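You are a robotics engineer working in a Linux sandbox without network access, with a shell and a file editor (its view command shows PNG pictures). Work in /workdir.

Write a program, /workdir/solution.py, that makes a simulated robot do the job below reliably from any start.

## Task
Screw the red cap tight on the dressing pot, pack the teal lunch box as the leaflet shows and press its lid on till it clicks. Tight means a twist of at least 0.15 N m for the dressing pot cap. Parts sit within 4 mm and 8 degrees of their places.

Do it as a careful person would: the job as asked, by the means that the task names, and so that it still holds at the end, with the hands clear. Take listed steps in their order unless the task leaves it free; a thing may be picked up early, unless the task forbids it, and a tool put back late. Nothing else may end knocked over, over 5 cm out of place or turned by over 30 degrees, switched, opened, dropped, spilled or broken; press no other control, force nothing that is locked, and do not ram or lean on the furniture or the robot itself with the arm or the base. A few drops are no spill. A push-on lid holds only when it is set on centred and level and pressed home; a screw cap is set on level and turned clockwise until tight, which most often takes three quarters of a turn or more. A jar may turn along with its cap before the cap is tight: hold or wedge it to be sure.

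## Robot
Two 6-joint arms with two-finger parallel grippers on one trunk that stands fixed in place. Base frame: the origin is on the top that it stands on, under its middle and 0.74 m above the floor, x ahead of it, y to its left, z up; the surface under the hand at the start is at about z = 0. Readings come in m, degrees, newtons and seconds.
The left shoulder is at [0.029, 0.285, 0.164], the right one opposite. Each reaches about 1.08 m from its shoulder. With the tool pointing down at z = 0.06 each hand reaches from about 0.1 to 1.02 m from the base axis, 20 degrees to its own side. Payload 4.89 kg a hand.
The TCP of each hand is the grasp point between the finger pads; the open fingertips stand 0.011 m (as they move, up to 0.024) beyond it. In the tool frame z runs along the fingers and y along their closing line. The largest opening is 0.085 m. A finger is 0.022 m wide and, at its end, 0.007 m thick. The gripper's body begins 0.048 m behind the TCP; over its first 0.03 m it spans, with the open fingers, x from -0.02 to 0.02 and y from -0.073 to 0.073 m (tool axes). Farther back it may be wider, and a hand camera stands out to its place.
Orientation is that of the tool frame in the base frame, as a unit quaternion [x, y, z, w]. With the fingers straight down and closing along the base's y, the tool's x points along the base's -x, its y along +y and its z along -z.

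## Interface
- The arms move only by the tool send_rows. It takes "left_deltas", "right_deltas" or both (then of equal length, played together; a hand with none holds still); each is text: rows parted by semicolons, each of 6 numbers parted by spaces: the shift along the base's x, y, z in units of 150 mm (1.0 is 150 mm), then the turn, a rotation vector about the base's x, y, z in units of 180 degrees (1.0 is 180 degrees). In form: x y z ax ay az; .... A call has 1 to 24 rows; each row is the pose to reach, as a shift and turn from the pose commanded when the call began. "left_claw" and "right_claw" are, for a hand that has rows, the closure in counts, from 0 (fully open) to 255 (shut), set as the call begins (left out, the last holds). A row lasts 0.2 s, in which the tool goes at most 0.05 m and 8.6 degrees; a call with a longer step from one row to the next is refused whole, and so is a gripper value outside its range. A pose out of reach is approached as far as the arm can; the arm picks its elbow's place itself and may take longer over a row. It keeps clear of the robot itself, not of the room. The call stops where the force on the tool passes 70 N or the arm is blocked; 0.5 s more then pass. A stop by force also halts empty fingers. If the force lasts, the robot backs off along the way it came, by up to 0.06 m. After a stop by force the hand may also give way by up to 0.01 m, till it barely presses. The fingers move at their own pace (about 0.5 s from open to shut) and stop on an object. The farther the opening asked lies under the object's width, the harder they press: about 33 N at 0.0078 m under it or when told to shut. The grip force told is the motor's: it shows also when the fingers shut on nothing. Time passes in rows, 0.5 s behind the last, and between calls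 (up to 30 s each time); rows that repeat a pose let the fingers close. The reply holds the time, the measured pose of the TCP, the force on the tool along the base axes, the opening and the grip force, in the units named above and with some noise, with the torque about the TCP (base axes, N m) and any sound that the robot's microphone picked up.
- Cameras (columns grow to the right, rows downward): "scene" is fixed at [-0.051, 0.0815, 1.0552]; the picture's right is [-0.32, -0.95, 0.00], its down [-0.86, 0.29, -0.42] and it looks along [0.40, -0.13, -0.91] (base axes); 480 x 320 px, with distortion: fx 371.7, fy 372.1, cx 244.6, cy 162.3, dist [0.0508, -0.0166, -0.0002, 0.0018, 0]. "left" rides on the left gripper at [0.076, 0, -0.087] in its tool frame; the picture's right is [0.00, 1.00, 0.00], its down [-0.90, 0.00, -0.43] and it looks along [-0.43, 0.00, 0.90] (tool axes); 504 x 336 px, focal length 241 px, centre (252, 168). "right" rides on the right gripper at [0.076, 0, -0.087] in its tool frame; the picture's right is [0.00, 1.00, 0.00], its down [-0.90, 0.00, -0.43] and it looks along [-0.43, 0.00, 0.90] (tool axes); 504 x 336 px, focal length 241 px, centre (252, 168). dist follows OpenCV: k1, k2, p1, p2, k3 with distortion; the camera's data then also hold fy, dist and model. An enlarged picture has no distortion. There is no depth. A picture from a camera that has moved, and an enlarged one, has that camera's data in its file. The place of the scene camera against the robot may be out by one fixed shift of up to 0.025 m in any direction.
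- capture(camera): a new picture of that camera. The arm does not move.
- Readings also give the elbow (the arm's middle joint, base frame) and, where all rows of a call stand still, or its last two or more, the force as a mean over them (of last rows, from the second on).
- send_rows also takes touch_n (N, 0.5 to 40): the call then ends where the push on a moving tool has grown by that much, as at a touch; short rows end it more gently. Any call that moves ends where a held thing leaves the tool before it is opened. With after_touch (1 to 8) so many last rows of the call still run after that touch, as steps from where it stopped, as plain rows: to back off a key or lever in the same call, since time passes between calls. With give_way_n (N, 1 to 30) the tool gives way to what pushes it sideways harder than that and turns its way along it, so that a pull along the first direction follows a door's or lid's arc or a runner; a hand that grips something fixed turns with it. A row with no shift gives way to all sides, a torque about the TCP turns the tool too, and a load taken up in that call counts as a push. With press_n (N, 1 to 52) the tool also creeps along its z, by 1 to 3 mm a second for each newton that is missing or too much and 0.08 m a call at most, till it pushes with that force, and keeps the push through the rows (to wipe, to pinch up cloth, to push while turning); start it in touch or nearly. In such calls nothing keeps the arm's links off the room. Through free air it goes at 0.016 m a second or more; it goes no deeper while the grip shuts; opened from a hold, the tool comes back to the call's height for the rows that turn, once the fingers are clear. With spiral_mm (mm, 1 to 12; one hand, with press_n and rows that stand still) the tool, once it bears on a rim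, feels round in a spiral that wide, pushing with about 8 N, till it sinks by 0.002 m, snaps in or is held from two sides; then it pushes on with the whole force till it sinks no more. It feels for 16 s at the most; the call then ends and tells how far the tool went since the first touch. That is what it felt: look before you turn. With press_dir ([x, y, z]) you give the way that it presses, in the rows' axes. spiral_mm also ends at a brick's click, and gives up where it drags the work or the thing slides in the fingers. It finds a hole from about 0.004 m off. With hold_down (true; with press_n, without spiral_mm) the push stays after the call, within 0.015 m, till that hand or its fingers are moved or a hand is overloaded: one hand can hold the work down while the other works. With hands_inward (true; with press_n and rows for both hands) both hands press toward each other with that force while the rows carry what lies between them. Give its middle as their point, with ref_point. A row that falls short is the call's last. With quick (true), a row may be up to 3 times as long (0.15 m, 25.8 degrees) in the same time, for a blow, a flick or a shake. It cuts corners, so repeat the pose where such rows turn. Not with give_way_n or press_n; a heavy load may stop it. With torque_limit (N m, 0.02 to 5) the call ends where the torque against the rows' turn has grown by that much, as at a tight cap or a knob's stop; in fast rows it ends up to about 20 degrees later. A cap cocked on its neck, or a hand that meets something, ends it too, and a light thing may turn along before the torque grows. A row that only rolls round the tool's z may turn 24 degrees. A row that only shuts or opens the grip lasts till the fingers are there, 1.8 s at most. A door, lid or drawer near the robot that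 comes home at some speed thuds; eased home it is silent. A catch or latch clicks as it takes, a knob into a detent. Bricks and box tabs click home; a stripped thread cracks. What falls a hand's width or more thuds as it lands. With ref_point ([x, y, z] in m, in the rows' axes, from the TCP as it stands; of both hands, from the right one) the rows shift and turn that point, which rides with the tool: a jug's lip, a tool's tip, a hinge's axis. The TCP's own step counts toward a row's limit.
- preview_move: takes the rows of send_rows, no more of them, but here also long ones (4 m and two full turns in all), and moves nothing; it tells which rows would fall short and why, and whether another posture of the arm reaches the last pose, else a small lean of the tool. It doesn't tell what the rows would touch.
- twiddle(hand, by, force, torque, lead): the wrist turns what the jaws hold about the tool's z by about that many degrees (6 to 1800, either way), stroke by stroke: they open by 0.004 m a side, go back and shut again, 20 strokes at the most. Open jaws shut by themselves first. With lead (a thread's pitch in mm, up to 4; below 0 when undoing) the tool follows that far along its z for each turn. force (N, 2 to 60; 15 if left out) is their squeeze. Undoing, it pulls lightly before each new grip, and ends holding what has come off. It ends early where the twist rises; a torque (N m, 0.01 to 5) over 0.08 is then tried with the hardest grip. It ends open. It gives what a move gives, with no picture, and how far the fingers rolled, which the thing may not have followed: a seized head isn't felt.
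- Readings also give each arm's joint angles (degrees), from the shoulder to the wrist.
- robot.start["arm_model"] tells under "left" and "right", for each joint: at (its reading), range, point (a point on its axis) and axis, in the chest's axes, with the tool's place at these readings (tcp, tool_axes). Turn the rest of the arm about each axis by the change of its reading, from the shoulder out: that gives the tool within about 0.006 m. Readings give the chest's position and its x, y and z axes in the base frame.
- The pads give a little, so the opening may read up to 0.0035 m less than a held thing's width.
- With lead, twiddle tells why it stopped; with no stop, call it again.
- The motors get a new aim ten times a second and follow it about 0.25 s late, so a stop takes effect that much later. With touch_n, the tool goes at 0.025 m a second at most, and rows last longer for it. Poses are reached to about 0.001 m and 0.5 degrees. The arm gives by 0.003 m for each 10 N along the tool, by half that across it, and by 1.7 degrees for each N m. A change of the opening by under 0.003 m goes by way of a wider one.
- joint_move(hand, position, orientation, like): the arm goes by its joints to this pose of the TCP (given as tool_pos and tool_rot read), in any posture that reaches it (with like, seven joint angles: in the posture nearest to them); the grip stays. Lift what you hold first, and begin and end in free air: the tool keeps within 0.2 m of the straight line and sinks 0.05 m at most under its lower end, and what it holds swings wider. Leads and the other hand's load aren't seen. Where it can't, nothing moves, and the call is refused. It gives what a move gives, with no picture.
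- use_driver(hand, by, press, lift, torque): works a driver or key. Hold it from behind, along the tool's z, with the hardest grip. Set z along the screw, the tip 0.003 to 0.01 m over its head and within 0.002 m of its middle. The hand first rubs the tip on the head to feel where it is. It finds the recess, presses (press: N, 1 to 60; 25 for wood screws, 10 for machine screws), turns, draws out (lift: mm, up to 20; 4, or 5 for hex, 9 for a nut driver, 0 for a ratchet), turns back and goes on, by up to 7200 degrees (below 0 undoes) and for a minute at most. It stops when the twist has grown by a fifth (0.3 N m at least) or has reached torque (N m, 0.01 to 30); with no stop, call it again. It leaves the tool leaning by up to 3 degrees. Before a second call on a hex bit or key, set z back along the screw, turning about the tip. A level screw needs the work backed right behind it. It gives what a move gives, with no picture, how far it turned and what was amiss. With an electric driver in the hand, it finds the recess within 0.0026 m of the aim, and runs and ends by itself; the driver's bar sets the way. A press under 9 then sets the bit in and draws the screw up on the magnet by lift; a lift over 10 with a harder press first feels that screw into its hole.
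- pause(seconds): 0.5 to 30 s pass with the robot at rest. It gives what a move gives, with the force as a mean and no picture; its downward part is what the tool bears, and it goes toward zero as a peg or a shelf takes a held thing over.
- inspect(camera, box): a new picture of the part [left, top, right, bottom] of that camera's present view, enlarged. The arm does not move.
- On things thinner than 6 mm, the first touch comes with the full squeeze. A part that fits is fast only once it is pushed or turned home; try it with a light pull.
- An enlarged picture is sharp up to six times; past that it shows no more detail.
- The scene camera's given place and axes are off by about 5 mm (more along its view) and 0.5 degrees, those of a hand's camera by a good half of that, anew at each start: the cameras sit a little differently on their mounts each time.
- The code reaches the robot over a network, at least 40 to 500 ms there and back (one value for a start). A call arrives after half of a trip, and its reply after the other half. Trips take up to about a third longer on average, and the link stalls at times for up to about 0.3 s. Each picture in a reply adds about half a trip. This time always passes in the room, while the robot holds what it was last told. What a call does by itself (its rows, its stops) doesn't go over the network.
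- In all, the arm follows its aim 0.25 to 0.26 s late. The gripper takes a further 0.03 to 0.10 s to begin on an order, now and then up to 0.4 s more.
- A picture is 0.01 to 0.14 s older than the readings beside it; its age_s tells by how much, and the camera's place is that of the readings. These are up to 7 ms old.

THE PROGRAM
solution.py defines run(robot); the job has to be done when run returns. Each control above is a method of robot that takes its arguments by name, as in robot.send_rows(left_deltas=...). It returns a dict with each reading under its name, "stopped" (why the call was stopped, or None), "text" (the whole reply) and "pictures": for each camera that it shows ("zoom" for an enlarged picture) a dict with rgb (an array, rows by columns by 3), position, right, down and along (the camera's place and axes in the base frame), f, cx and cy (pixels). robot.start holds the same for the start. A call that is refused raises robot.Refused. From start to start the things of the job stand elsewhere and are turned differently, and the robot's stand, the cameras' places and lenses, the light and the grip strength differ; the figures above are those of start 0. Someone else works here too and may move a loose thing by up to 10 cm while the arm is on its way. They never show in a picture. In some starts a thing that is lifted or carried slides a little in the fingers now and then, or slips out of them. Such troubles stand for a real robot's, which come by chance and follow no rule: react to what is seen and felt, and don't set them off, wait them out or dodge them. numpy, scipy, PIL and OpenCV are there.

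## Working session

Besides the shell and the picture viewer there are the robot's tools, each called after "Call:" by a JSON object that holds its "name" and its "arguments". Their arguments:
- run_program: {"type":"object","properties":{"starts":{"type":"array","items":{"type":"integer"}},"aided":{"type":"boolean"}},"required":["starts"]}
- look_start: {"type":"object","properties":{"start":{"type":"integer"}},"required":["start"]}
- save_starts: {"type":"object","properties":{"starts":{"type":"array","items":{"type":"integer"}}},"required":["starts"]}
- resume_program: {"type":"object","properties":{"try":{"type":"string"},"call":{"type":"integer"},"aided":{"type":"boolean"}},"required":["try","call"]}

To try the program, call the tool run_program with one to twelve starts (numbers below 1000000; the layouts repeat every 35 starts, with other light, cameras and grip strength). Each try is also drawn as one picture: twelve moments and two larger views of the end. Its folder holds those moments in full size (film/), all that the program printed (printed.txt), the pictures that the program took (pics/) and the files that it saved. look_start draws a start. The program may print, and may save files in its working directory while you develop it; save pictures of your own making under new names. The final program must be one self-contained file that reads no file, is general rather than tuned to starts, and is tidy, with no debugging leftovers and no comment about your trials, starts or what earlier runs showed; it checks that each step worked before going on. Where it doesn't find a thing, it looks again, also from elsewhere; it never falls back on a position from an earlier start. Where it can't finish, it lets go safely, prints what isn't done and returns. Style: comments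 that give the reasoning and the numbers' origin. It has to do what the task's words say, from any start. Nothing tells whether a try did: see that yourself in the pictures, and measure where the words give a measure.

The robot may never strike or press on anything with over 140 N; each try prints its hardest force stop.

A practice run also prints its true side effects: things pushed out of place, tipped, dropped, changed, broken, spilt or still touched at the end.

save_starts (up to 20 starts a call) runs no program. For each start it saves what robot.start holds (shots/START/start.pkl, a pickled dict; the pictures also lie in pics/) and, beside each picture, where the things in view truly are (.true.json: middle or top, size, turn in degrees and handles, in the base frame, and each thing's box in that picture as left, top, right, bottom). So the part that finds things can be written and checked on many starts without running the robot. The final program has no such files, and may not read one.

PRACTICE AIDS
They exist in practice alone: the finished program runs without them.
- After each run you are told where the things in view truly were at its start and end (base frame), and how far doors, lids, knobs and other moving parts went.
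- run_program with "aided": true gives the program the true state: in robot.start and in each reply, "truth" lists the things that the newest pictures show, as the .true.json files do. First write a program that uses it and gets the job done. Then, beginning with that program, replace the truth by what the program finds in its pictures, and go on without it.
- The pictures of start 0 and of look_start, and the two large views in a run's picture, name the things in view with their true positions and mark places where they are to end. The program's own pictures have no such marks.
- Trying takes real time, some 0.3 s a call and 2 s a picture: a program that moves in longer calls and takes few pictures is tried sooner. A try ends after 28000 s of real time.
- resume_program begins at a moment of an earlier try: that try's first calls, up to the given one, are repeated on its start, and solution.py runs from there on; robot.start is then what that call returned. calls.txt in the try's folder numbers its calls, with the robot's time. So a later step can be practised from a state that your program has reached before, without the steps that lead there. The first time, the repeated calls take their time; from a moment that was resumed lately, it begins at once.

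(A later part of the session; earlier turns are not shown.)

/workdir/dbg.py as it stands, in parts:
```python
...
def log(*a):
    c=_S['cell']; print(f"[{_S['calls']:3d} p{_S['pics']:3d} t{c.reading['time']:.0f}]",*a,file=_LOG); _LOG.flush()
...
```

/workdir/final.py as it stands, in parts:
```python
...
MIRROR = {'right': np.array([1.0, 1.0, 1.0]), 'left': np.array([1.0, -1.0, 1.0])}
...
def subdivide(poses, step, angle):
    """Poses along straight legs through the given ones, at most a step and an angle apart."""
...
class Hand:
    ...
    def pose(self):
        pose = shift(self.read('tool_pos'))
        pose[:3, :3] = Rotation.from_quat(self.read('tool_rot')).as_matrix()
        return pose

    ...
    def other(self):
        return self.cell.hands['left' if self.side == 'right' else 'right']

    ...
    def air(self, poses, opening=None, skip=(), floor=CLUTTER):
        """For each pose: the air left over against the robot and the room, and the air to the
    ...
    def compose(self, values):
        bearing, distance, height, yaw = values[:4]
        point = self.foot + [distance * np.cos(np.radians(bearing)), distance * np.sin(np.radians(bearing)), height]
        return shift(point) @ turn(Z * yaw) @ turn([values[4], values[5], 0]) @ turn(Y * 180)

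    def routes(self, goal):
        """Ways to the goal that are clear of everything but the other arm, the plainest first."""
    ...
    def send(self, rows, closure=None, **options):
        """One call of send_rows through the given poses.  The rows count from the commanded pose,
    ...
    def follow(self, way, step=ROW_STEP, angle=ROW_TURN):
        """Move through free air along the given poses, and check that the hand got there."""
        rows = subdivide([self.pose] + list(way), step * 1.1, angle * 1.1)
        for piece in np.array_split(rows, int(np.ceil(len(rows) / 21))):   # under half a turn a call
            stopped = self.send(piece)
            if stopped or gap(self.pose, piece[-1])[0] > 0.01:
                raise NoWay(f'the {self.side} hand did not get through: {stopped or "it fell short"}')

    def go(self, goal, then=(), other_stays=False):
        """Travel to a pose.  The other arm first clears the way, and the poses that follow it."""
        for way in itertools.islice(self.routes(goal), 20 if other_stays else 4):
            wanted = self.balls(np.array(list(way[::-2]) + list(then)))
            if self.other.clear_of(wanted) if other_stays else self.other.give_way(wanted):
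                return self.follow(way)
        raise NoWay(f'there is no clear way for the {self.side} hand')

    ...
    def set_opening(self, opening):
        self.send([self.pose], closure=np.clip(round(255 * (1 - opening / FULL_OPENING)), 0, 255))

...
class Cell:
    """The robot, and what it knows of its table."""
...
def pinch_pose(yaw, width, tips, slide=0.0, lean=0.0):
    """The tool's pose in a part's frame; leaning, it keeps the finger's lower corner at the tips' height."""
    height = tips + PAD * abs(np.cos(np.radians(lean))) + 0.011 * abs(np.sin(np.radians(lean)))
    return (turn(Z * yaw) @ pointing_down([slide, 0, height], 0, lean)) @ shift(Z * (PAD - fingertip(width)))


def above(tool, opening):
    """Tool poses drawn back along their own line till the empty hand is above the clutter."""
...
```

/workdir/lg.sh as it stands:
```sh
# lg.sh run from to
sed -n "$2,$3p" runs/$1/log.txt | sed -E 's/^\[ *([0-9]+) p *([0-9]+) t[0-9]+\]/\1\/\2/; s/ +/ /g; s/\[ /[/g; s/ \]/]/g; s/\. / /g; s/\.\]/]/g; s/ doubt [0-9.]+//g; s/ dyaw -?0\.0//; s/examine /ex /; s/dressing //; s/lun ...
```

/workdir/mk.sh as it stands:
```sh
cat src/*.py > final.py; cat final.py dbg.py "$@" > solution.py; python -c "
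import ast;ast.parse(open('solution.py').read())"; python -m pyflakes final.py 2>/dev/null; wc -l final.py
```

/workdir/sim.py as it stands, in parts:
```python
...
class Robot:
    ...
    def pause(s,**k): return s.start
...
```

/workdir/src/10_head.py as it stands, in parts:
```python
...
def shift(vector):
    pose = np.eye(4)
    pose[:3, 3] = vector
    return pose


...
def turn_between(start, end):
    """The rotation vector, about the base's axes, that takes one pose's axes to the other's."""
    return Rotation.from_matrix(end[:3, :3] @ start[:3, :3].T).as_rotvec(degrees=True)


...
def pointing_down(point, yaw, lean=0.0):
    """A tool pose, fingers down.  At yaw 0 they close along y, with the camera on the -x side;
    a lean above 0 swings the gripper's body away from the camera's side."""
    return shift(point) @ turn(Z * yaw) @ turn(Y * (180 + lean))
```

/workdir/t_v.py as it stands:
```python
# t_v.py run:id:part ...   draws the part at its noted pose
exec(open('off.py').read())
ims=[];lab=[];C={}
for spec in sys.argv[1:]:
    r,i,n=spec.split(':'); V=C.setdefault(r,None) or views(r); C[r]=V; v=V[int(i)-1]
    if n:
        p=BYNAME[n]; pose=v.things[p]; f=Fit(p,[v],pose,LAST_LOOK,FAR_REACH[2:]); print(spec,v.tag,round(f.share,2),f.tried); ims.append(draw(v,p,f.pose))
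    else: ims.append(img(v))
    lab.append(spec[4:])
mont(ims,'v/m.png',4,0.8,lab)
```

```bash
cd /workdir; sh lg.sh 020_start0 10 200 170; echo; sh lg.sh 020_start2 10 200 170
```

```text
77/46 ex pot at [128 -235 21] err [0.5 -0.3 0.1] tilt 88.7/90 sh [0.94 0.91] n [129 127]
77/46 relocate pot
77/46 pick pot left cost 0.7 lean 45 open 0.066 tool yaw 3 goal [0.12 -0.187 0]
81/47 PRINT Setback: the pot has moved.
91/51 ex pot at [128 -235 21] err [0.2 -0.2 -0.1] tilt 89.6/90 sh [0.87 0.92] n [135 125]
91/51 relocate pot
91/51 pick pot left cost 0.1 lean 45 open 0.056 tool yaw 4 goal [0.12 -0.187 0]
97/52 PRINT Setback: the pot has moved.
106/56 ex pot at [128 -235 21] err [0.4 -0.4 -0.4] tilt 90.8/90 sh [0.94 0.97] n [125 121]
106/56 relocate pot
106/56 pick pot right cost -4.8 lean 105 open 0.056 tool yaw 180 goal [0.368 -0.187 0.029]
115/57 feel False off [1.4 -0.3 -0.9] last fit pot at [128 -235 22] err [0.3 0 0.5] tilt 90.8/90 sh [0.97] n [123]
117/57 pick grip 0.0417 32.8
119/58 in hand pot at [339 -188 109] err [0.5 -0.6 0.3] tilt 89.8/89 moved [-0.2 0.1 -0.1] [-0 -0.2 -0.1] sh [0.92] [103]
123/58 r {'touch_n': 4} [340.1 -187.3 43.1] j6 -164.7 F [0.5, 0.7, 0.0] T [0.03, -0.04, 0.0] 0.0417 row 22 (right hand): TOUCH on the row's line, as far along as the tool
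123/58 feel True off [1.6 0.1 13.2]
131/62 ex pot at [341 -190 29] err [0.2 -0 0.5] tilt 91.4/90 sh [1 0.93] n [125 130]
131/62 relocate pot
131/62 pick pot right cost -7.9 lean 45 open 0.066 tool yaw -166 goal [0.34 -0.207 0.008]
138/63 feel False off [-0.3 0.1 -1.1] last fit pot at [341 -191 29] err [0.2 -0.6 -0.4] tilt 91.3/90 sh [0.97] n [126]
140/63 pick grip 0.042 33.2
142/64 in hand pot at [342 -208 118] err [0 0.2 1.2] tilt 1.5/2 moved [0.2 -0.3 -0.8] [0.2 1.1 -0.2] sh [0.67, 0.71, 0.58, 0.7, 0.67, 0.59] [101]
146/64 r {'touch_n': 4} [345.5 -216 55.2] j6 -142.2 F [-0.7, 1.0, -0.4] T [-0.04, -0.06, 0.0] 0.042 row 21 (right hand): TOUCH on the row's line, as far along as the tool
146/64 feel True off [0.9 -0.4 13.5]
154/68 ex pot at [341 -208 36] err [-0.5 0.1 -0] tilt 0.0/0 sh [0.82 0.85] n [145 170]
154/68 stand_pot right (np.int64(110), 160)
161/72 ex cap at [75 -280 7] err [0.5 0.6 -0] tilt 0.0/0 sh [1 1] n [108 120]
161/72 relocate cap
161/72 pick cap right cost -12.0 lean 30 open 0.068 tool yaw -105 goal [0.36 -0.507 0]
168/73 feel False off [0.4 0.4 0] last fit cap at [76 -281 7] err [2.7 56.3 -0] tilt 0.0/0 sh [1] n [120]
169/73 PRINT Setback: the fingers shut to 0 mm instead of 44 mm.
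177/77 ex pot at [341 -208 36] err [-0.1 0.1 0] tilt 0.0/0 sh [0.79 0.88] n [167 149]
177/77 stand_pot right (np.int64(110), 160)
185/81 ex cap at [72 -338 7] err [-0.6 -0.8 0] tilt 0.0/0 sh [1 1] n [79 80]
185/81 relocate cap
185/81 PRINT Setback: no hand can take the cap where it lies.
192/85 ex pot at [341 -208 36] err [0.1 -0.4 0] tilt 0.0/0 sh [0.81 0.77] n [144 167]
192/85 stand_pot right (np.int64(110), 160)
192/85 PRINT Setback: no camera can get a view of the place.
198/89 ex pot at [341 -208 36] err [-0.3 0 0] tilt 0.0/0 sh [0.72 0.82] n [148 158]
198/89 stand_pot right (np.int64(110), 160)
198/89 PRINT Setback: no camera can get a view of the place.
200/89 PRINT Not done: screw the cap tight, pack the ice brick, pack the salad tub, pack the capped pot, pack the chickpea tub, pack the fork, press the lid on.

79/46 ex pot at [209 -237 32] err [0.6 -0.2 -0] tilt 15.3/15 sh [0.9 0.8] n [145 147]
79/46 relocate pot
79/46 pick pot right cost -5.4 lean 30 open 0.066 tool yaw -180 goal [0.36 -0.342 0]
87/47 feel False off [0.5 2 -0.4] last fit pot at [207 -236 32] err [-1 0.6 -0.5] tilt 15.3/15 sh [0.88] n [176]
89/47 pick grip 0.0418 26.0
91/48 in hand pot at [359 -343 117] err [0.6 0.3 0.8] tilt 0.7/0 moved [0.3 -0.6 -1.8] [0.4 0.1 -0.2] sh [0.81] [96]
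95/48 r {'touch_n': 4} [366.1 -346.5 46.4] j6 -168.7 F [0.1, 0.0, 0.9] T [0.03, -0.01, -0.01] 0.0418 row 22 (right hand): TOUCH on the row's line, as far along as the too
95/48 feel True off [0.6 -0.3 13.2]
103/52 ex pot at [361 -343 28] err [0 -0.3 0] tilt 0.0/0 sh [0.94 0.93] n [153 156]
103/52 stand_pot right (np.int64(0), 160)
109/56 ex cap at [210 -79 11] err [-0.6 0.5 -0.5] tilt 13.1/13 sh [0.95 1] n [111 115]
109/56 pick cap right cost -5.1 lean 0 open 0.068 tool yaw 175 goal [0.361 -0.343 0]
116/57 feel False off [-0.1 0.9 -0.2] last fit cap at [210 -80 11] err [-0.7 0.3 -0.5] tilt 13.1/13 sh [0.98] n [120]
118/57 pick grip 0.045 26.1
121/58 in hand cap at [361 -344 114] err [-0.4 -0.2 1.4] tilt 0.8/7 moved [0.7 -0.3 -2.4] [0.1 -0.6 -0] sh [0.68, 0.66, 0.63, 0.53, 0.53, 0.52] [90]
126/59 r {'touch_n': 4} [362.7 -342.8 76.1] j6 -11.1 F [-0.1, -0.5, -1.3] T [0.02, -0.03, -0.03] 0.0443 row 6 (right hand): TOUCH on the row's line, as far along as the t
126/59 feel True off [0 1 6.6] last fit pot at [361 -344 28] err [0.5 -0.1 -2] tilt 0.0/3 sh [0.9] n [106]
127/59 r {'press_n': 12} [362 -345.3 71.2] j6 148.0 F [1.7, 3.1, 10.3] T [0.05, -0.06, 0.0] 0.0441 []
132/59 r {'press_n': 12} [362.1 -344.6 73.5] j6 148.6 F [2.6, -1.9, 9.4] T [-0.16, -0.01, -0.02] 0.0434 []
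137/59 r {'press_n': 12} [362.5 -344.2 72.2] j6 148.7 F [0.5, 2.3, 11.9] T [0.01, -0.12, 0.02] 0.0439 []
142/59 r {'press_n': 12} [363.3 -344.2 71.1] j6 48.3 F [0.6, 0.8, 10.4] T [0.0, -0.03, -0.01] 0.044 []
151/59 bring_hands_together [0.454 0.179 0.263] yaw -119 lean 90
153/61 in hand capped pot at [455 180 219] err [0.7 0.5 -0] tilt 0.7/0 moved [-2.1 -0.1 -0.5] [0.1 -0.6 -0] sh [0.8] [99 117]
158/61 feel False off [0.9 0.5 0.4] last fit capped pot at [455 180 219] err [-0.3 1.5 -0] tilt 0.7/0 sh [0.77 0.83] n [99 117]
163/61 r {'torque_limit': 0.3} [453.2 177.5 264.7] j6 -6.4 F [0.1, 0.5, 0.3] T [0.0, -0.08, -0.12] 0.0441 row 17 (right hand): the torque grew by the amount asked; the co
164/61 pause [[0.2, 1.2, -0.1], [-0.07, -0.15, 0.24], [0.7, -1.3, 0.0], [0.07, 0.11, -0.29]]
166/61 set_aside capped pot
167/62 in hand capped pot at [455 178 221] err [0.6 0 0.6] tilt 1.3/1 moved [0.4 -0.6 -0.1] [0.4 -1.1 0] sh [0.87] [100]
172/62 r {'touch_n': 4} [220.4 176.5 72.7] j6 -116.8 F [-1.3, 0.3, 0.1] T [0.01, 0.0, 0.0] 0.0441 row 22 (right hand): TOUCH on the row's line, as far along as the tool g
172/62 feel True off [-0 -0.5 12.5]
182/66 ex ice brick at [209 325 14] err [-0.5 0.2 -0.3] tilt 6.3/6 dyaw -0.2 sh [0.98 0.96] n [120 120]
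182/66 pick ice brick right cost -3.4 lean 0 open 0.079 tool yaw -179 goal [0.356 0.145 0.004]
191/67 feel False off [-0.1 0.6 0] last fit ice brick at [209 325 14] err [-0.9 0.5 -0.3] tilt 6.3/6 dyaw -0.1 sh [0.92] n [120]
193/67 pick grip 0.0554 25.5
195/68 in hand ice brick at [358 144 98] err [0.6 0.7 0.2] tilt 1.3/2 dyaw -0.3 moved [0.5 -0.7 -1.2] [0.3 0.8 -0.1] sh [0.95] [104]
196/69 move_box at [373 114 33] err [1 -0.4 0] tilt 0.0/0 dyaw -0.1
200/69 feel False off [-1.1 1.3 0.1] last fit box at [373 114 33] err [1 -0.4 0] tilt 0.0/0 dyaw -0.1 sh [0.71] n [80]
207/71 move_box at [372 114 33] err [0.1 -0.1 -0] tilt 0.0/0 dyaw -0.4
207/71 look_into_box ice brick at [356 144 14] err [2.3 -1.2 2] tilt 19.5/0 dyaw -0.1 sh [0.57 0.83] n [76 95] misfit [2.5 19.5]
207/71 PRINT Setback: the ice brick does not sit in its place.
213/75 ex ice brick at [355 145 12] err [0.5 -0.4 0.2] tilt 0.7/0 dyaw -0.4 sh [0.78 0.82] n [120 120]
217/77 move_box at [372 114 33] err [0.1 -0.1 0] tilt 0.0/0 dyaw -0.4
217/77 look_into_box ice brick at [356 144 15] err [2.4 -1.4 3.3] tilt 20.4/0 dyaw -0.2 sh [0.53 0.81] n [76 95] misfit [3.7 20.4]
217/77 PRINT Setback: the ice brick does not sit in its place.
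223/81 ex ice brick at [357 147 11] err [3 1.6 -1.3] tilt 16.9/0 dyaw -1.0 sh [0.78 0.76] n [120 120]
227/83 move_box at [372 113 33] err [-0 -1 0] tilt 0.0/0 dyaw -0.4
227/83 look_into_box ice brick at [355 146 11] err [0.6 0.8 -1.4] tilt 3.0/0 dyaw -0.4 sh [0.96 0.83] n [75 75] misfit [2.6 3]
233/87 ex salad tub at [463 438 28] err [-0.1 -1 -0] tilt 0.0/0 dyaw -0.3 sh [0.94 1] n [119 119]
233/87 pick salad tub left cost -8.0 lean 0 open 0.028 tool yaw 91 goal [0.356 0.144 0.02]
240/88 feel False off [0.6 0.4 0.1] last fit salad tub at [463 438 28] err [0.4 -0.7 0] tilt 0.0/0 dyaw -0.4 sh [0.76] n [101]
242/88 pick grip 0.0038 22.9
245/89 in hand salad tub at [357 144 109] err [1.5 0 0.3] tilt 0.2/0 dyaw -0.5 moved [0.8 0 -1.2] [-0 0.3 0.2] sh [0.9] [83]
246/90 move_box at [372 113 33] err [0.1 -0.5 0] tilt 0.0/0 dyaw -0.4
249/90 feel False off [-1 0.2 1.2] last fit box at [372 113 33] err [0.1 -0.5 0] tilt 0.0/0 dyaw -0.4 sh [0.8] n [122]
255/92 move_box at [372 114 33] err [-0.4 -0.2 0] tilt 0.0/0 dyaw -0.4
255/92 look_into_box salad tub at [355 144 40] err [1.2 0.1 0] tilt 1.0/0 dyaw -0.4 sh [0.92 0.92] n [119 119] misfit [1.1 1]
261/96 ex capped pot at [219 176 28] err [0.3 0.5 0] tilt 0.0/0 sh [0.85 0.92] n [108 130]
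261/96 pick capped pot left cost -8.9 lean 0 open 0.068 tool yaw -147 goal [0.386 0.048 0.004]
268/97 feel False off [-0.9 -1 -0] last fit capped pot at [219 176 28] err [0.4 0.1 -0] tilt 0.0/0 sh [0.93] n [129]
270/97 pick grip 0.0444 25.8
273/98 in hand capped pot at [386 47 117] err [-0.5 -0.6 1] tilt 0.6/0 moved [0.9 -0.1 -1.2] [-0 -0.6 -0] sh [0.79] [100]
274/99 move_box at [372 114 33] err [-0.3 0.1 0] tilt 0.0/0 dyaw -0.1
277/99 feel False off [1.1 1.5 0.2] last fit box at [372 114 33] err [-0.3 -0.9 0] tilt 0.0/0 dyaw -0.1 sh [0.8] n [69]
284/101 move_box at [373 115 33] err [1.1 -0.2 0] tilt 0.0/0 dyaw 0.1
284/101 look_into_box capped pot at [387 50 33] err [-0.7 0.7 1.3] tilt 1.2/0 sh [0.78 0.62] n [49 34] misfit [1.6 1.2]
291/105 ex chickpea tub at [194 53 28] err [-0.6 0 -0] tilt 0.0/0 dyaw -0.1 sh [0.74 0.83] n [172 172]
291/105 pick chickpea tub left cost -8.1 lean 0 open 0.070 tool yaw 59 goal [0.336 0.046 0.004]
299/106 feel False off [-0.4 -0.3 -0.7] last fit chickpea tub at [195 53 28] err [0 -0.2 0] tilt 0.0/0 dyaw -0.4 sh [0.88] n [172]
301/106 pick grip 0.0453 25.9
303/107 in hand chickpea tub at [336 47 117] err [0.7 0.5 0.9] tilt 0.4/0 moved [0.5 0 -0.6] [-0 -0.3 -0] sh [0.72, 0.71, 0.69, 0.73, 0.71, 0.55] [131]
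304/108 move_box at [374 114 33] err [2.1 -0.9 0] tilt 0.0/0 dyaw -0.1
308/108 feel False off [0.9 1 -0.6] last fit box at [374 114 33] err [2.1 -0.9 0] tilt 0.0/0 dyaw -0.1 sh [0.94] n [80]
315/110 move_box at [373 115 33] err [0.9 0 0] tilt 0.0/0 dyaw 0.2
315/110 look_into_box chickpea tub at [338 46 32] err [-0.4 -1.1 -0] tilt 1.9/0 dyaw 0.2 sh [0.89 0.91] n [102 104] misfit [1.4 1.9]
321/114 ex fork at [330 364 20] err [0.1 0.6 -0] tilt 0.0/0 dyaw -0.4 sh [0.82 0.73] n [172 146]
321/114 pick fork left cost -7.8 lean 0 open 0.036 tool yaw -89 goal [0.424 0.118 0.046]
329/115 feel False off [0 -0.2 0.8] last fit fork at [330 364 20] err [0.2 0.8 -0] tilt 0.0/0 dyaw -0.5 sh [0.95] n [128]
331/115 pick grip 0.0119 25.6
334/116 in hand fork at [423 123 96] err [0.1 3.2 2.6] tilt 0.1/0 dyaw 0.1 moved [2.9 0.1 -2.4] [-0 0 0.1] sh [0.78] [74]
335/117 move_box at [373 115 33] err [0.8 0.2 0] tilt 0.0/0 dyaw -0.1
339/117 feel False off [-0.7 -0.8 -0.1] last fit box at [373 115 33] err [0.8 0.2 0] tilt 0.0/0 dyaw -0.1 sh [0.92] n [59]
345/119 move_box at [373 115 33] err [0.7 0.2 0] tilt 0.0/0 dyaw 0.1
345/119 look_into_box fork at [424 114 57] err [-0.2 -0.4 2.1] tilt 5.9/4 dyaw 0.3 sh [0.94 0.91] n [93 75] misfit [8.4 5.9]
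345/119 PRINT Setback: the fork does not sit in its place.
352/123 ex fork at [424 113 55] err [-0.5 -0.8 0.1] tilt 3.7/4 dyaw 0.4 sh [0.79 0.88] n [152 199]
352/123 relocate fork
352/123 PRINT Setback: no hand can take the fork where it lies.
358/127 ex fork at [423 113 55] err [-0.6 -0.8 0.4] tilt 4.0/4 dyaw 0.3 sh [0.94 0.9] n [164 196]
358/127 relocate fork
358/127 PRINT Setback: no hand can take the fork where it lies.
364/131 ex fork at [424 114 53] err [0.3 0.3 -1.6] tilt 4.3/4 dyaw 0.1 sh [0.88 0.96] n [200 134]
364/131 relocate fork
364/131 PRINT Setback: no hand can take the fork where it lies.
370/135 ex fork at [423 114 56] err [-1.4 0.3 0.9] tilt 4.3/4 dyaw 0.1 sh [0.91 0.99] n [173 181]
370/135 relocate fork
370/135 PRINT Setback: no hand can take the fork where it lies.
376/139 ex fork at [424 113 55] err [-0.4 -0.7 0.4] tilt 4.4/4 dyaw 0.2 sh [0.79 0.88] n [152 152]
376/139 relocate fork
376/139 PRINT Setback: no hand can take the fork where it lies.
378/139 PRINT Not done: pack the fork, press the lid on.
```

```bash
cd /workdir; export OMP_NUM_THREADS=1; ls runs/020_start2 runs/020_start2/film; python t_v.py 020_start2:116:fork 020_start2:117: 020_start2:118:fork 020_start2:119:fork 020_start2:121: 020_start2:123: "020_start2:70:" "020_start2:71:"
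```

```text
runs/020_start2:
calls.txt
film
film.png
log.txt
pics
printed.txt
solution.py
views.pkl

runs/020_start2/film:
00_0s.png
01_33s.png
02_59s.png
03_87s.png
04_118s.png
05_151s.png
06_194s.png
07_248s.png
08_311s.png
09_386s.png
10_487s.png
11_580s.png
020_start2:116:fork measure_load 0.7 [73]
020_start2:118:fork look_into_box 0.74 [91]
020_start2:119:fork look_into_box 0.72 [74]
```

View /workdir/v/m.png

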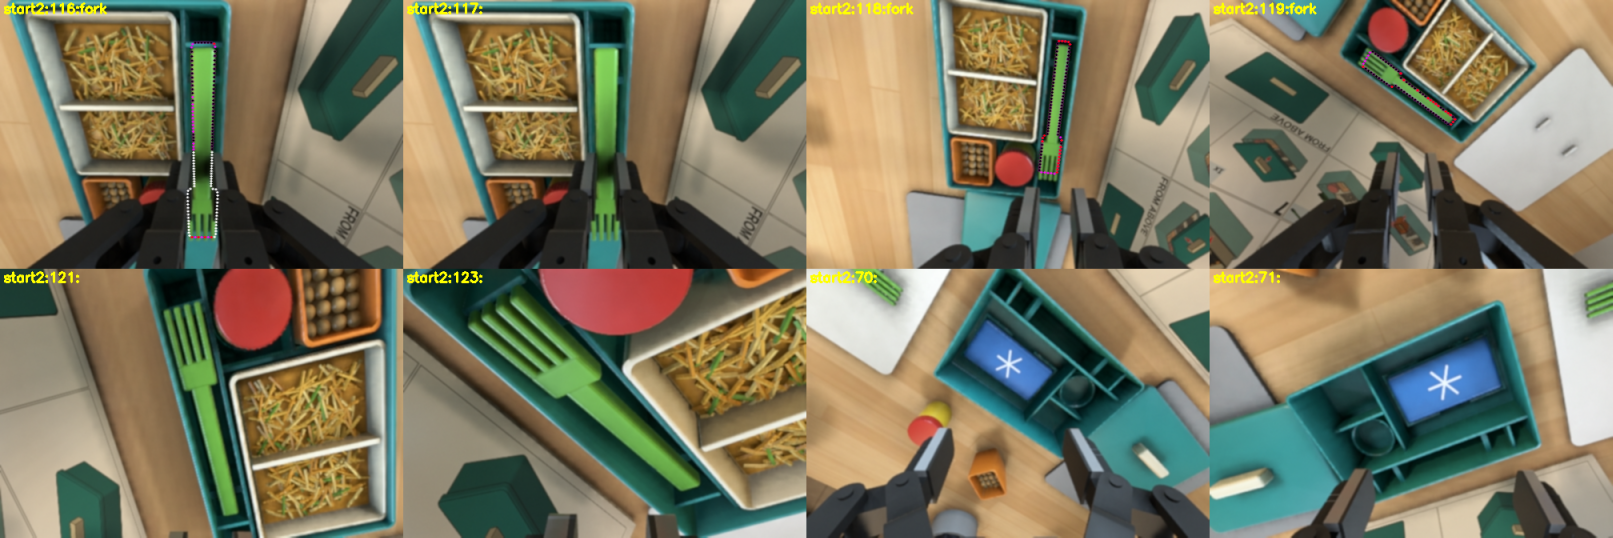

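```bash
cd /workdir; cat > e4.py <<'E'
def _run(robot):
    c=Cell(robot); h=c.hands['right']
    for hand in c.hands.values(): hand.follow([shift(Z * max(0, 0.36 - hand.pose[2, 3])) @ hand.pose])
    for side,hand in c.hands.items(): hand.go(pointing_down(np.array([0.32,-0.24,0.38])*MIRROR[side],0,22))
    def e(g): return f"{((h.pose[:3,3]-g[:3,3])*1000).round(1)} {turn_between(g,h.pose).round(1)}"
    for P,yaw in(((0.30,-0.10,0.2),0),((0.25,0.05,0.2),100)):
        g=pointing_down(P,yaw); h.go(g); log('go',e(g))
        c.reading=robot.pause(seconds=1); log('pause',e(g))
        for k in range(4): h.send([g]); log('fix',e(g))
        for d,tn in((7,4),(7,None),(30,4),(30,None),(-30,None),(-40,None),(20,4),(3,4),(3,4),(3,4)):
            g=shift(-Z*d/1000)@g
            h.send(subdivide([h.pose,g],0.004,2),**({'touch_n':tn} if tn else {})); a=e(g)
            h.send([h.pose]); b=e(g)
            h.send([g]); log('down',d,tn,a,'| still',b,'| fix',e(g))
        for v in((1,0,0),(1,0,0),(-1,0,0),(-1,0,0),(0,1,0),(0,1,0),(0,-1,0),(0,-1,0)):
            g=shift(np.array(v)/1000)@h.pose; h.send([g]); log('side',v,e(g))
        h.follow([shift(Z*0.1)@h.pose])
    # how near the right foot may the fingers go
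    for side in('right','left'):
      h=c.hands[side]; h.set_opening(0.056)
      for r in(0.083,0.095,0.11,0.125):
        for lean,back in((15,0),(30,0),(45,0),(-30,180),(-45,180)):
            T=shift([0.06+r*np.sin(.15),-0.42+r*np.cos(.15),0])@pinch_pose(81+back,0.044,0.003,0,-lean)
            hi=above(T[None],0.056)[0]; hi2=shift(Z*0.1)@hi
            rows=[hi2,hi,T]; s=h.pose
            text=';'.join(' '.join(f'{v:.5f}' for v in np.append((row[:3,3]-s[:3,3])/0.15,turn_between(s,row)/180)) for row in rows)
            t=robot.preview_move(**{side+'_deltas':text})['text']
            log(side,r,lean,back,np.round(h.air(T[None],0.056,(),0)[0],3),T[:3,2].round(2),t[:150].replace('\n',' '))
E
sh mk.sh e4.py
```

```text
1728 final.py
```

Call:
{"name": "run_program", "arguments": {"starts": [0], "aided": true}}

```text
start 0: the program ran to its end; ended at 148 s after 136 calls; force stops 0; side effects: none; picture: runs/021_start0/film.png
truly, at the start (base frame, m): teal lunch box middle [0.278, 0.027, 0.033], turned -94.0 degrees; ice brick middle [0.169, 0.275, 0.015], turned 69.0 degrees; salad tub middle [0.454, 0.272, 0.026], turned 2.0 degrees; chickpea tub middle [0.218, -0.131, 0.034], turned 109.0 degrees; dressing pot middle [0.128, -0.235, 0.021], turned -86.0 degrees; lunch fork middle [0.282, 0.25, 0.02], turned -90.0 degrees; lunch box lid middle [0.371, -0.367, 0.024], turned 177.0 degrees; lunch box leaflet middle [0.559, -0.015, 0.133], turned -93.0 degrees; white lunch box board middle [0.306, 0.25, 0.008], turned -90.0 degrees; grey lunch box board middle [0.306, -0.265, 0.004], turned -90.0 degrees
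truly, at the end (base frame, m): teal lunch box middle [0.308, 0.035, 0.033], turned -94.0 degrees; ice brick middle [0.169, 0.211, 0.015], turned 69.0 degrees; salad tub middle [0.46, 0.26, 0.026], turned 0.0 degrees; chickpea tub middle [0.218, -0.131, 0.034], turned 109.0 degrees; dressing pot middle [0.128, -0.235, 0.021], turned -86.0 degrees; lunch fork middle [0.282, 0.25, 0.02], turned -90.0 degrees; dressing pot cap middle [0.075, -0.281, 0.007], turned -86.0 degrees; lunch box lid middle [0.371, -0.367, 0.024], turned 177.0 degrees; white lunch box board middle [0.306, 0.25, 0.008], turned -90.0 degrees; lunch box leaflet middle [0.559, -0.015, 0.133], turned -93.0 degrees; grey lunch box board middle [0.306, -0.265, 0.004], turned -90.0 degrees
real 231 cpu 1 calls 136 pics 0
```

```bash
cd /workdir; sh lg.sh 021_start0 1 200 200 | grep -v "^[0-9/]* [rl] {" | cut -d' ' -f2-
```

```text
go [-2.3 0.3 1] [-0.5 -0.2 0.1]
pause [[-0.5, 0.5, -0.5], [0.0, 0.0, 0.0], [-0.6, 0.1, 0.2], [0.0, -0.04, -0.03]]
pause [-2.4 0.3 0.8] [-0.2 -0.3 0.1]
fix [0.8 0.3 -0.2] [-0.1 0.3 0.1]
fix [0.8 0.3 -0.3] [0.3 0.1 -0.3]
fix [-0.3 -0.6 -0.5] [0.2 -0.5 0.1]
fix [0.6 0.6 0.6] [-0.1 0.2 0.1]
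down 7 4 [-0.1 -0.3 -0.3] [-0.1 0.2 0.1] | still [0 -0.3 -0.1] [-0.1 0.2 0.1] | fix [-0.1 -0.3 -0.2] [-0.2 -0.3 -0.3]
down 7 None [0.3 0 0.2] [0.5 0.1 0.1] | still [0.3 -0.1 0.2] [0.5 0.1 0.1] | fix [0.3 0 0.2] [-0.2 -0.3 0.1]
down 30 4 [-0.2 -0.6 -0.9] [-0.1 0.3 0.1] | still [-0.3 -0.6 -0.8] [-0.1 0.2 0.1] | fix [0 0.2 0.6] [0.3 0.1 -0.3]
down 30 None [-0.8 0 -0.4] [-0 -0.2 0.3] | still [-0.8 0.2 -0.1] [-0 -0.2 0.3] | fix [0.8 0.2 0] [-0.1 0.3 -0.1]
down -30 None [-0.2 0.1 -0.3] [-0.2 -0.2 -0.1] | still [-0.1 0.1 -0.2] [-0.2 -0.2 -0.1] | fix [-0.1 0.2 -0.1] [0.2 0 -0.1]
down -40 None [0.3 -0.2 0.4] [0.2 0 -0.1] | still [0.3 -0.2 0.3] [0.2 0 -0.1] | fix [0.4 -0.1 0.4] [-0.3 0.1 -0.1]
down 20 4 [-0.7 0.2 -0.4] [0.2 0 0.5] | still [-0.7 0.2 -0.5] [0.2 0 0.5] | fix [0.3 -0.4 -0.6] [-0.3 0.2 -0.1]
down 3 4 [0.4 0.7 -0.1] [0.2 0 -0.1] | still [0.5 0.7 -0.1] [0.2 0 -0.1] | fix [0.2 -0.2 0.2] [0 -0.5 -0.1]
down 3 4 [-0.7 1.2 0] [-0.3 0.2 0.5] | still [-0.6 1.1 0.1] [-0.3 0.2 0.3] | fix [0.2 -0.3 0.1] [0.2 0 -0.1]
down 3 4 [-1.1 -1.1 -0.1] [0.2 0 -0.1] | still [-1 -1.1 0] [0.2 0 -0.1] | fix [0 0.5 0.2] [-0.3 0.1 -0.1]
side (1, 0, 0) [-0.1 -0.4 1] [0 0.1 -0]
side (1, 0, 0) [0.1 -0.1 -0.2] [0 0 0]
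side (-1, 0, 0) [0 0.2 -0.1] [0 0 0.1]
side (-1, 0, 0) [1.1 0 0] [-0 -0 -0.1]
side (0, 1, 0) [0 -1 0] [0 0 0.1]
side (0, 1, 0) [0.4 0.2 0.2] [0 0 0]
side (0, -1, 0) [-0.2 0.8 -1] [-0 -0 -0.1]
side (0, -1, 0) [-0.4 -0.3 -0.1] [0 0 0]
go [0 0.8 0.8] [-0.2 -0 0.4]
pause [[0.0, 0.8, 0.5], [-0.01, 0.02, -0.01], [0.2, -0.8, -0.4], [0.02, 0.0, 0.0]]
pause [0.2 0.6 0.9] [-0.1 0.1 0.2]
fix [0.2 0.5 -0.2] [-0.1 0.1 0.2]
fix [-0.4 -0.4 -0.2] [0.5 -0.1 -0.3]
fix [0.1 0.6 -0.3] [-0.1 0.1 0.2]
fix [-0.2 -0.2 0.7] [-0 -0 0.2]
down 7 4 [-0.1 0.5 -0.6] [-0 0.2 -0.3] | still [0 0.5 -0.3] [-0 0.2 -0.3] | fix [0 0.5 -0.3] [-0 0.2 -0.3]
down 7 None [0.9 -0.5 0.7] [-0 -0.4 0.2] | still [0.8 -0.6 0.6] [-0.2 -0.4 0.2] | fix [-0.3 -0.3 0.5] [-0.1 0.1 0.1]
down 30 4 [0 -0.2 -0.9] [-0.1 0.1 0.1] | still [0 -0.1 -0.7] [-0.1 0.1 0.1] | fix [-0.2 -0.1 0.5] [0.5 -0.1 -0.3]
down 30 None [0.1 0 -0.6] [0.2 0 0.1] | still [0 0.1 -0.6] [0.2 0 0.1] | fix [0 -0.3 0.1] [-0.4 0.2 0.1]
down -30 None [0.6 0.5 -0.2] [0.2 0 0.1] | still [0.7 0.6 -0.3] [0.2 0 0.1] | fix [-0.7 -0.2 -0.3] [0.2 0 0.1]
down -40 None [1 -0.6 -0.4] [-0 -0.6 -0.3] | still [1 -0.5 -0.5] [-0 -0.6 -0.3] | fix [-0.7 0.2 0.8] [-0.3 0.1 0.1]
down 20 4 [-0.3 0 -0] [0.1 0.1 0.1] | still [-0.3 0 0.2] [0.1 0.1 0.1] | fix [-0.3 0 0.2] [0.2 0 -0.4]
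down 3 4 [-0.2 0.2 -0.4] [0.2 0 0.1] | still [-0.2 0.1 -0.3] [0.2 0 0.1] | fix [0.7 -0.3 -0.3] [-0.4 0.2 0.1]
down 3 4 [-0.2 0.9 0] [0.2 0 0.1] | still [0.2 0.9 0.2] [0.2 0 0.1] | fix [0 0 0.3] [0.1 0.1 -0.3]
down 3 4 [0.2 -0.3 0.2] [0.2 0 0.1] | still [0.2 -0.3 0.3] [0.2 0 0.1] | fix [0.2 -0.3 0.3] [0.2 0 0.1]
side (1, 0, 0) [-0.4 0 -1.4] [0 0 0]
side (1, 0, 0) [-1.1 0 0.1] [0 0 0]
side (-1, 0, 0) [1 0 0] [0 0 0]
side (-1, 0, 0) [0.2 0 1.1] [0 0 0]
side (0, 1, 0) [-0.6 0 -0.2] [0 0 0]
side (0, 1, 0) [0.6 0 0.1] [0 0 0]
side (0, -1, 0) [-0.2 0.7 0] [0 0 0]
side (0, -1, 0) [-0.1 0.5 -0.1] [0 0 0]
right 0.083 15 0 [-1] [0.04 0.26 -0.97] right hand would fall short: row 1, 2, 3 (row 1: the arm would meet the robot's body; short by 0.149 m and 8.0 degrees; no clear posture reaches the l
right 0.083 30 0 [-1] [0.08 0.49 -0.87] right hand would fall short: row 1, 2, 3 (row 1: the arm would meet the robot's body; short by 0.192 m and 15.0 degrees; no clear posture reaches the 
right 0.083 45 0 [-1] [0.11 0.7 -0.71] right hand would fall short: row 1, 2, 3 (row 1: the arm can't take that pose from this posture; short by 0.242 m and 23.0 degrees; no clear posture r
right 0.083 -30 180 [-1] [0.08 0.49 -0.87] right hand would fall short: row 1, 2, 3 (row 1: joint 6 at its end (1 is at the shoulder); short by 0.199 m and 67.0 degrees; no clear posture reache
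right 0.083 -45 180 [-1] [0.11 0.7 -0.71] right hand would fall short: row 1, 2, 3 (row 1: joint 6 at its end (1 is at the shoulder); short by 0.244 m and 76.0 degrees; no clear posture reache
right 0.095 15 0 [-1] [0.04 0.26 -0.97] right hand would fall short: row 1, 2, 3 (row 1: the arm would meet the robot's body; short by 0.138 m and 7.0 degrees; no clear posture reaches the l
right 0.095 30 0 [-1] [0.08 0.49 -0.87] right hand would fall short: row 1, 2, 3 (row 1: the arm would meet the robot's body; short by 0.182 m and 14.0 degrees; no clear posture reaches the 
right 0.095 45 0 [-1] [0.11 0.7 -0.71] right hand would fall short: row 1, 2, 3 (row 1: the arm can't take that pose from this posture; short by 0.23 m and 22.0 degrees; no clear posture re
right 0.095 -30 180 [-1] [0.08 0.49 -0.87] right hand would fall short: row 1, 2, 3 (row 1: joint 6 at its end (1 is at the shoulder); short by 0.19 m and 66.0 degrees; no clear posture reaches
right 0.095 -45 180 [-1] [0.11 0.7 -0.71] right hand would fall short: row 1, 2, 3 (row 1: joint 6 at its end (1 is at the shoulder); short by 0.234 m and 74.0 degrees; no clear posture reache
right 0.11 15 0 [-1] [0.04 0.26 -0.97] right hand would fall short: row 1, 2, 3 (row 1: the arm would meet the robot's body; short by 0.125 m and 7.0 degrees; no clear posture reaches the l
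right 0.11 30 0 [-1] [0.08 0.49 -0.87] right hand would fall short: row 1, 2, 3 (row 1: the arm would meet the robot's body; short by 0.168 m and 13.0 degrees; no clear posture reaches the 
right 0.11 45 0 [-1] [0.11 0.7 -0.71] right hand would fall short: row 1, 2, 3 (row 1: the arm can't take that pose from this posture; short by 0.217 m and 22.0 degrees; no clear posture r
right 0.11 -30 180 [-1] [0.08 0.49 -0.87] right hand would fall short: row 1, 2, 3 (row 1: joint 6 at its end (1 is at the shoulder); short by 0.179 m and 64.0 degrees; no clear posture reache
right 0.11 -45 180 [-1] [0.11 0.7 -0.71] right hand would fall short: row 1, 2, 3 (row 1: joint 6 at its end (1 is at the shoulder); short by 0.221 m and 72.0 degrees; no clear posture reache
right 0.125 15 0 [-1] [0.04 0.26 -0.97] right hand would fall short: row 1, 2, 3 (row 1: the arm would meet the robot's body; short by 0.109 m and 6.0 degrees; no clear posture reaches the l
right 0.125 30 0 [-1] [0.08 0.49 -0.87] right hand would fall short: row 1, 2, 3 (row 1: the arm would meet the robot's body; short by 0.155 m and 13.0 degrees; no clear posture reaches the 
right 0.125 45 0 [-1] [0.11 0.7 -0.71] right hand would fall short: row 1, 2, 3 (row 1: the arm would meet the robot's body; short by 0.206 m and 22.0 degrees; no clear posture reaches the 
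right 0.125 -30 180 [-1] [0.08 0.49 -0.87] right hand would fall short: row 1, 2, 3 (row 1: joint 6 at its end (1 is at the shoulder); short by 0.168 m and 62.0 degrees; no clear posture reache
right 0.125 -45 180 [-1] [0.11 0.7 -0.71] right hand would fall short: row 1, 2, 3 (row 1: joint 6 at its end (1 is at the shoulder); short by 0.209 m and 71.0 degrees; no clear posture reache
left 0.083 15 0 [-0.107] [0.04 0.26 -0.97] left hand would fall short: row 1, 2, 3 (row 1: the arm would meet the other arm; short by 0.543 m and 71.0 degrees; no clear posture reaches the last
left 0.083 30 0 [-0.131] [0.08 0.49 -0.87] left hand would fall short: row 1, 2, 3 (row 1: the arm would meet the other arm; short by 0.574 m and 77.0 degrees; no clear posture reaches the last
left 0.083 45 0 [-1] [0.11 0.7 -0.71] left hand would fall short: row 1, 2, 3 (row 1: the arm would meet the other arm; short by 0.612 m and 84.0 degrees; no clear posture reaches the last
left 0.083 -30 180 [-0.131] [0.08 0.49 -0.87] left hand would fall short: row 1, 2, 3 (row 1: the arm would meet the other arm; short by 0.562 m and 80.0 degrees; no clear posture reaches the la
left 0.083 -45 180 [-1] [0.11 0.7 -0.71] left hand would fall short: row 1, 2, 3 (row 1: the arm would meet the other arm; short by 0.595 m and 82.0 degrees; no clear posture reaches the last
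left 0.095 15 0 [-0.113] [0.04 0.26 -0.97] left hand would fall short: row 1, 2, 3 (row 1: the arm would meet the other arm; short by 0.532 m and 71.0 degrees; no clear posture reaches the last
left 0.095 30 0 [-0.13] [0.08 0.49 -0.87] left hand would fall short: row 1, 2, 3 (row 1: the arm would meet the other arm; short by 0.563 m and 77.0 degrees; no clear posture reaches the last
left 0.095 45 0 [-1] [0.11 0.7 -0.71] left hand would fall short: row 1, 2, 3 (row 1: the arm would meet the other arm; short by 0.601 m and 84.0 degrees; no clear posture reaches the last
left 0.095 -30 180 [-0.13] [0.08 0.49 -0.87] left hand would fall short: row 1, 2, 3 (row 1: the arm would meet the other arm; short by 0.549 m and 79.0 degrees; no clear posture reaches the las
left 0.095 -45 180 [-1] [0.11 0.7 -0.71] left hand would fall short: row 1, 2, 3 (row 1: the arm would meet the other arm; short by 0.585 m and 82.0 degrees; no clear posture reaches the last
left 0.11 15 0 [-0.118] [0.04 0.26 -0.97] left hand would fall short: row 1, 2, 3 (row 1: the arm would meet the other arm; short by 0.517 m and 71.0 degrees; no clear posture reaches the last
left 0.11 30 0 [-0.126] [0.08 0.49 -0.87] left hand would fall short: row 1, 2, 3 (row 1: the arm would meet the other arm; short by 0.548 m and 77.0 degrees; no clear posture reaches the last
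left 0.11 45 0 [-1] [0.11 0.7 -0.71] left hand would fall short: row 1, 2, 3 (row 1: the arm would meet the other arm; short by 0.586 m and 84.0 degrees; no clear posture reaches the last
left 0.11 -30 180 [-0.126] [0.08 0.49 -0.87] left hand would fall short: row 1, 2, 3 (row 1: the arm would meet the other arm; short by 0.536 m and 79.0 degrees; no clear posture reaches the las
left 0.11 -45 180 [-1] [0.11 0.7 -0.71] left hand would fall short: row 1, 2, 3 (row 1: the arm would meet the other arm; short by 0.571 m and 81.0 degrees; no clear posture reaches the last
left 0.125 15 0 [-0.107] [0.04 0.26 -0.97] left hand would fall short: row 1, 2, 3 (row 1: the arm would meet the other arm; short by 0.503 m and 70.0 degrees; no clear posture reaches the last
left 0.125 30 0 [-0.118] [0.08 0.49 -0.87] left hand would fall short: row 1, 2, 3 (row 1: the arm would meet the other arm; short by 0.533 m and 76.0 degrees; no clear posture reaches the last
left 0.125 45 0 [-1] [0.11 0.7 -0.71] left hand would fall short: row 1, 2, 3 (row 1: the arm would meet the other arm; short by 0.572 m and 84.0 degrees; no clear posture reaches the last
left 0.125 -30 180 [-0.118] [0.08 0.49 -0.87] left hand would fall short: row 1, 2, 3 (row 1: the arm would meet the other arm; short by 0.524 m and 79.0 degrees; no clear posture reaches the la
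left 0.125 -45 180 [-1] [0.11 0.7 -0.71] left hand would fall short: row 1, 2, 3 (row 1: the arm would meet the other arm; short by 0.557 m and 80.0 degrees; no clear posture reaches the last
```

```bash
cd /workdir; cat > e4.py <<'E'
def _run(robot):
    c=Cell(robot)
    for hand in c.hands.values(): hand.follow([shift(Z * max(0, 0.36 - hand.pose[2, 3])) @ hand.pose])
    for side,hand in c.hands.items(): hand.go(pointing_down(np.array([0.32,-0.24,0.38])*MIRROR[side],0,22))
    for side in('right','left'):
      h=c.hands[side]; h.set_opening(0.056)
      if side=='left':
          h.other.go(h.other.compose([-40,0.4,0.4,-60,0,0]))
      for r in(0.083,0.10,0.115,0.13,0.15):
        P=shift([0.06+r*np.sin(.15),-0.42+r*np.cos(.15),0])
        O=[(y,l) for y in range(0,360,10) for l in range(-50,51,10)]
        T=np.array([P@pinch_pose(y,0.044,0.003,0,l) for y,l in O]); body,th=h.air(T,0.056,(),0); body[th<0]=-2
        for k in np.argsort(-body)[:2]:
            if body[k]<-0.9: log(side,r,'none'); break
            hi=shift(-T[k][:3,2]*0.1+Z*0.05)@T[k]; s=h.pose
            w=next(h.routes(hi),None); rows=([] if w is None else list(w[np.linspace(0,len(w)-1,8).astype(int)]))+[hi,T[k]]
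            text=';'.join(' '.join(f'{v:.5f}' for v in np.append((row[:3,3]-s[:3,3])/0.15,turn_between(s,row)/180)) for row in rows)
            t=robot.preview_move(**{side+'_deltas':text})['text']
            log(side,r,O[k],round(body[k],3),len(rows),t[:190].replace('\n',' ').replace('hand would fall short','').replace('the arm would ',''))
E
sh mk.sh e4.py; python t_v.py 020_start0:73: 020_start0:78: 020_start0:79: 020_start0:81: 020_start0:47:"dressing pot" 020_start0:52:"dressing pot" 020_start4:89:"dressing pot" 020_start4:86:
```

```text
1728 final.py
020_start0:47:dressing pot pick 0.36 [162]
020_start0:52:dressing pot pick 0.35 [163]
020_start4:89:dressing pot screw_cap_on 0.08 [110]
```

Call:
{"name": "run_program", "arguments": {"starts": [1], "aided": true}}

```text
start 1: the program ran to its end; ended at 21 s after 27 calls; force stops 0; side effects: none; picture: runs/022_start1/film.png
truly, at the start (base frame, m): teal lunch box middle [0.204, 0.092, 0.033], turned -174.0 degrees; ice brick middle [0.381, 0.203, 0.012], turned -132.0 degrees; salad tub middle [0.448, 0.412, 0.028], turned -124.0 degrees; chickpea tub middle [0.299, -0.03, 0.033], turned -8.0 degrees; dressing pot middle [0.154, -0.031, 0.028], turned -141.0 degrees; lunch fork middle [0.333, 0.353, 0.02], turned -89.0 degrees; dressing pot cap middle [0.236, -0.163, 0.015], turned -105.0 degrees; lunch box lid middle [0.428, -0.242, 0.025], turned 94.0 degrees; lunch box leaflet middle [0.606, 0.1, 0.133], turned -90.0 degrees; grey lunch box board middle [0.356, -0.165, 0.004], turned -90.0 degrees; white lunch box board middle [0.357, 0.353, 0.008], turned -89.0 degrees
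truly, at the end (base frame, m): teal lunch box middle [0.204, 0.092, 0.033], turned -174.0 degrees; ice brick middle [0.381, 0.203, 0.012], turned -132.0 degrees; salad tub middle [0.448, 0.412, 0.028], turned -124.0 degrees; dressing pot middle [0.154, -0.031, 0.028], turned -141.0 degrees; lunch fork middle [0.333, 0.353, 0.02], turned -89.0 degrees; lunch box lid middle [0.428, -0.242, 0.025], turned 94.0 degrees; white lunch box board middle [0.357, 0.353, 0.008], turned -89.0 degrees; lunch box leaflet middle [0.606, 0.1, 0.133], turned -90.0 degrees
real 32 cpu 2 calls 27 pics 0
```

View /workdir/v/m.png

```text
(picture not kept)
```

```bash
cd /workdir; sh lg.sh 022_start1 1 200 200 | cut -d' ' -f2-
```

```text
right 0.083 (260, -50) -0.033 10 right : row 10 (row 10: meet the robot's body; short by 0.046 m and 0.0 degrees; no clear posture reaches the last pose from here)
right 0.083 (80, 50) -0.033 10 right : row 10 (row 10: meet the robot's body; short by 0.044 m and 0.0 degrees; no clear posture reaches the last pose from here)
right 0.1 (260, -50) -0.017 10 right : row 10 (row 10: meet the robot's body; short by 0.017 m and 0.0 degrees; another posture of the arm reaches the last pose)
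right 0.1 (80, 50) -0.017 10 right : row 10 (row 10: meet the robot's body; short by 0.016 m and 0.0 degrees; another posture of the arm reaches the last pose)
right 0.115 (260, -50) -0.003 10 every row is in reach
right 0.115 (80, 50) -0.003 10 every row is in reach
right 0.13 (260, -50) 0.011 10 every row is in reach
right 0.13 (80, 50) 0.011 10 every row is in reach
right 0.15 (80, 50) 0.03 10 every row is in reach
right 0.15 (260, -50) 0.03 10 every row is in reach
left 0.083 (80, 50) -0.033 10 left : row 10 (row 10: meet the robot's body; short by 0.045 m and 0.0 degrees; no clear posture reaches the last pose from here)
left 0.083 (260, -50) -0.033 10 left : row 10 (row 10: meet the robot's body; short by 0.048 m and 0.0 degrees; no clear posture reaches the last pose from here)
left 0.1 (80, 40) -0.018 10 left : row 10 (row 10: meet the robot's body; short by 0.02 m and 0.0 degrees; another posture of the arm reaches the last pose)
left 0.1 (260, -40) -0.018 10 left : row 10 (row 10: meet the robot's body; short by 0.022 m and 0.0 degrees; another posture of the arm reaches the last pose)
left 0.115 (260, -30) -0.005 10 every row is in reach
left 0.115 (260, -20) -0.006 10 left : row 8, 9, 10 (row 8: meet the other arm; short by 0.04 m and 6.0 degrees; another posture of the arm reaches the last pose)
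left 0.13 (260, -20) 0.009 10 left : row 8, 9, 10 (row 8: meet the other arm; short by 0.012 m and 2.0 degrees; another posture of the arm reaches the last pose)
left 0.13 (260, -10) 0.009 10 left : row 7, 8, 9, 10 (row 7: meet the other arm; short by 0.056 m and 9.0 degrees; no clear posture reaches the last pose from here; it does with the too
left 0.15 (260, -20) 0.028 10 every row is in reach
left 0.15 (260, -10) 0.028 10 left : row 7, 8, 9, 10 (row 7: meet the other arm; short by 0.028 m and 5.0 degrees; another posture of the arm reaches the last pose)
```

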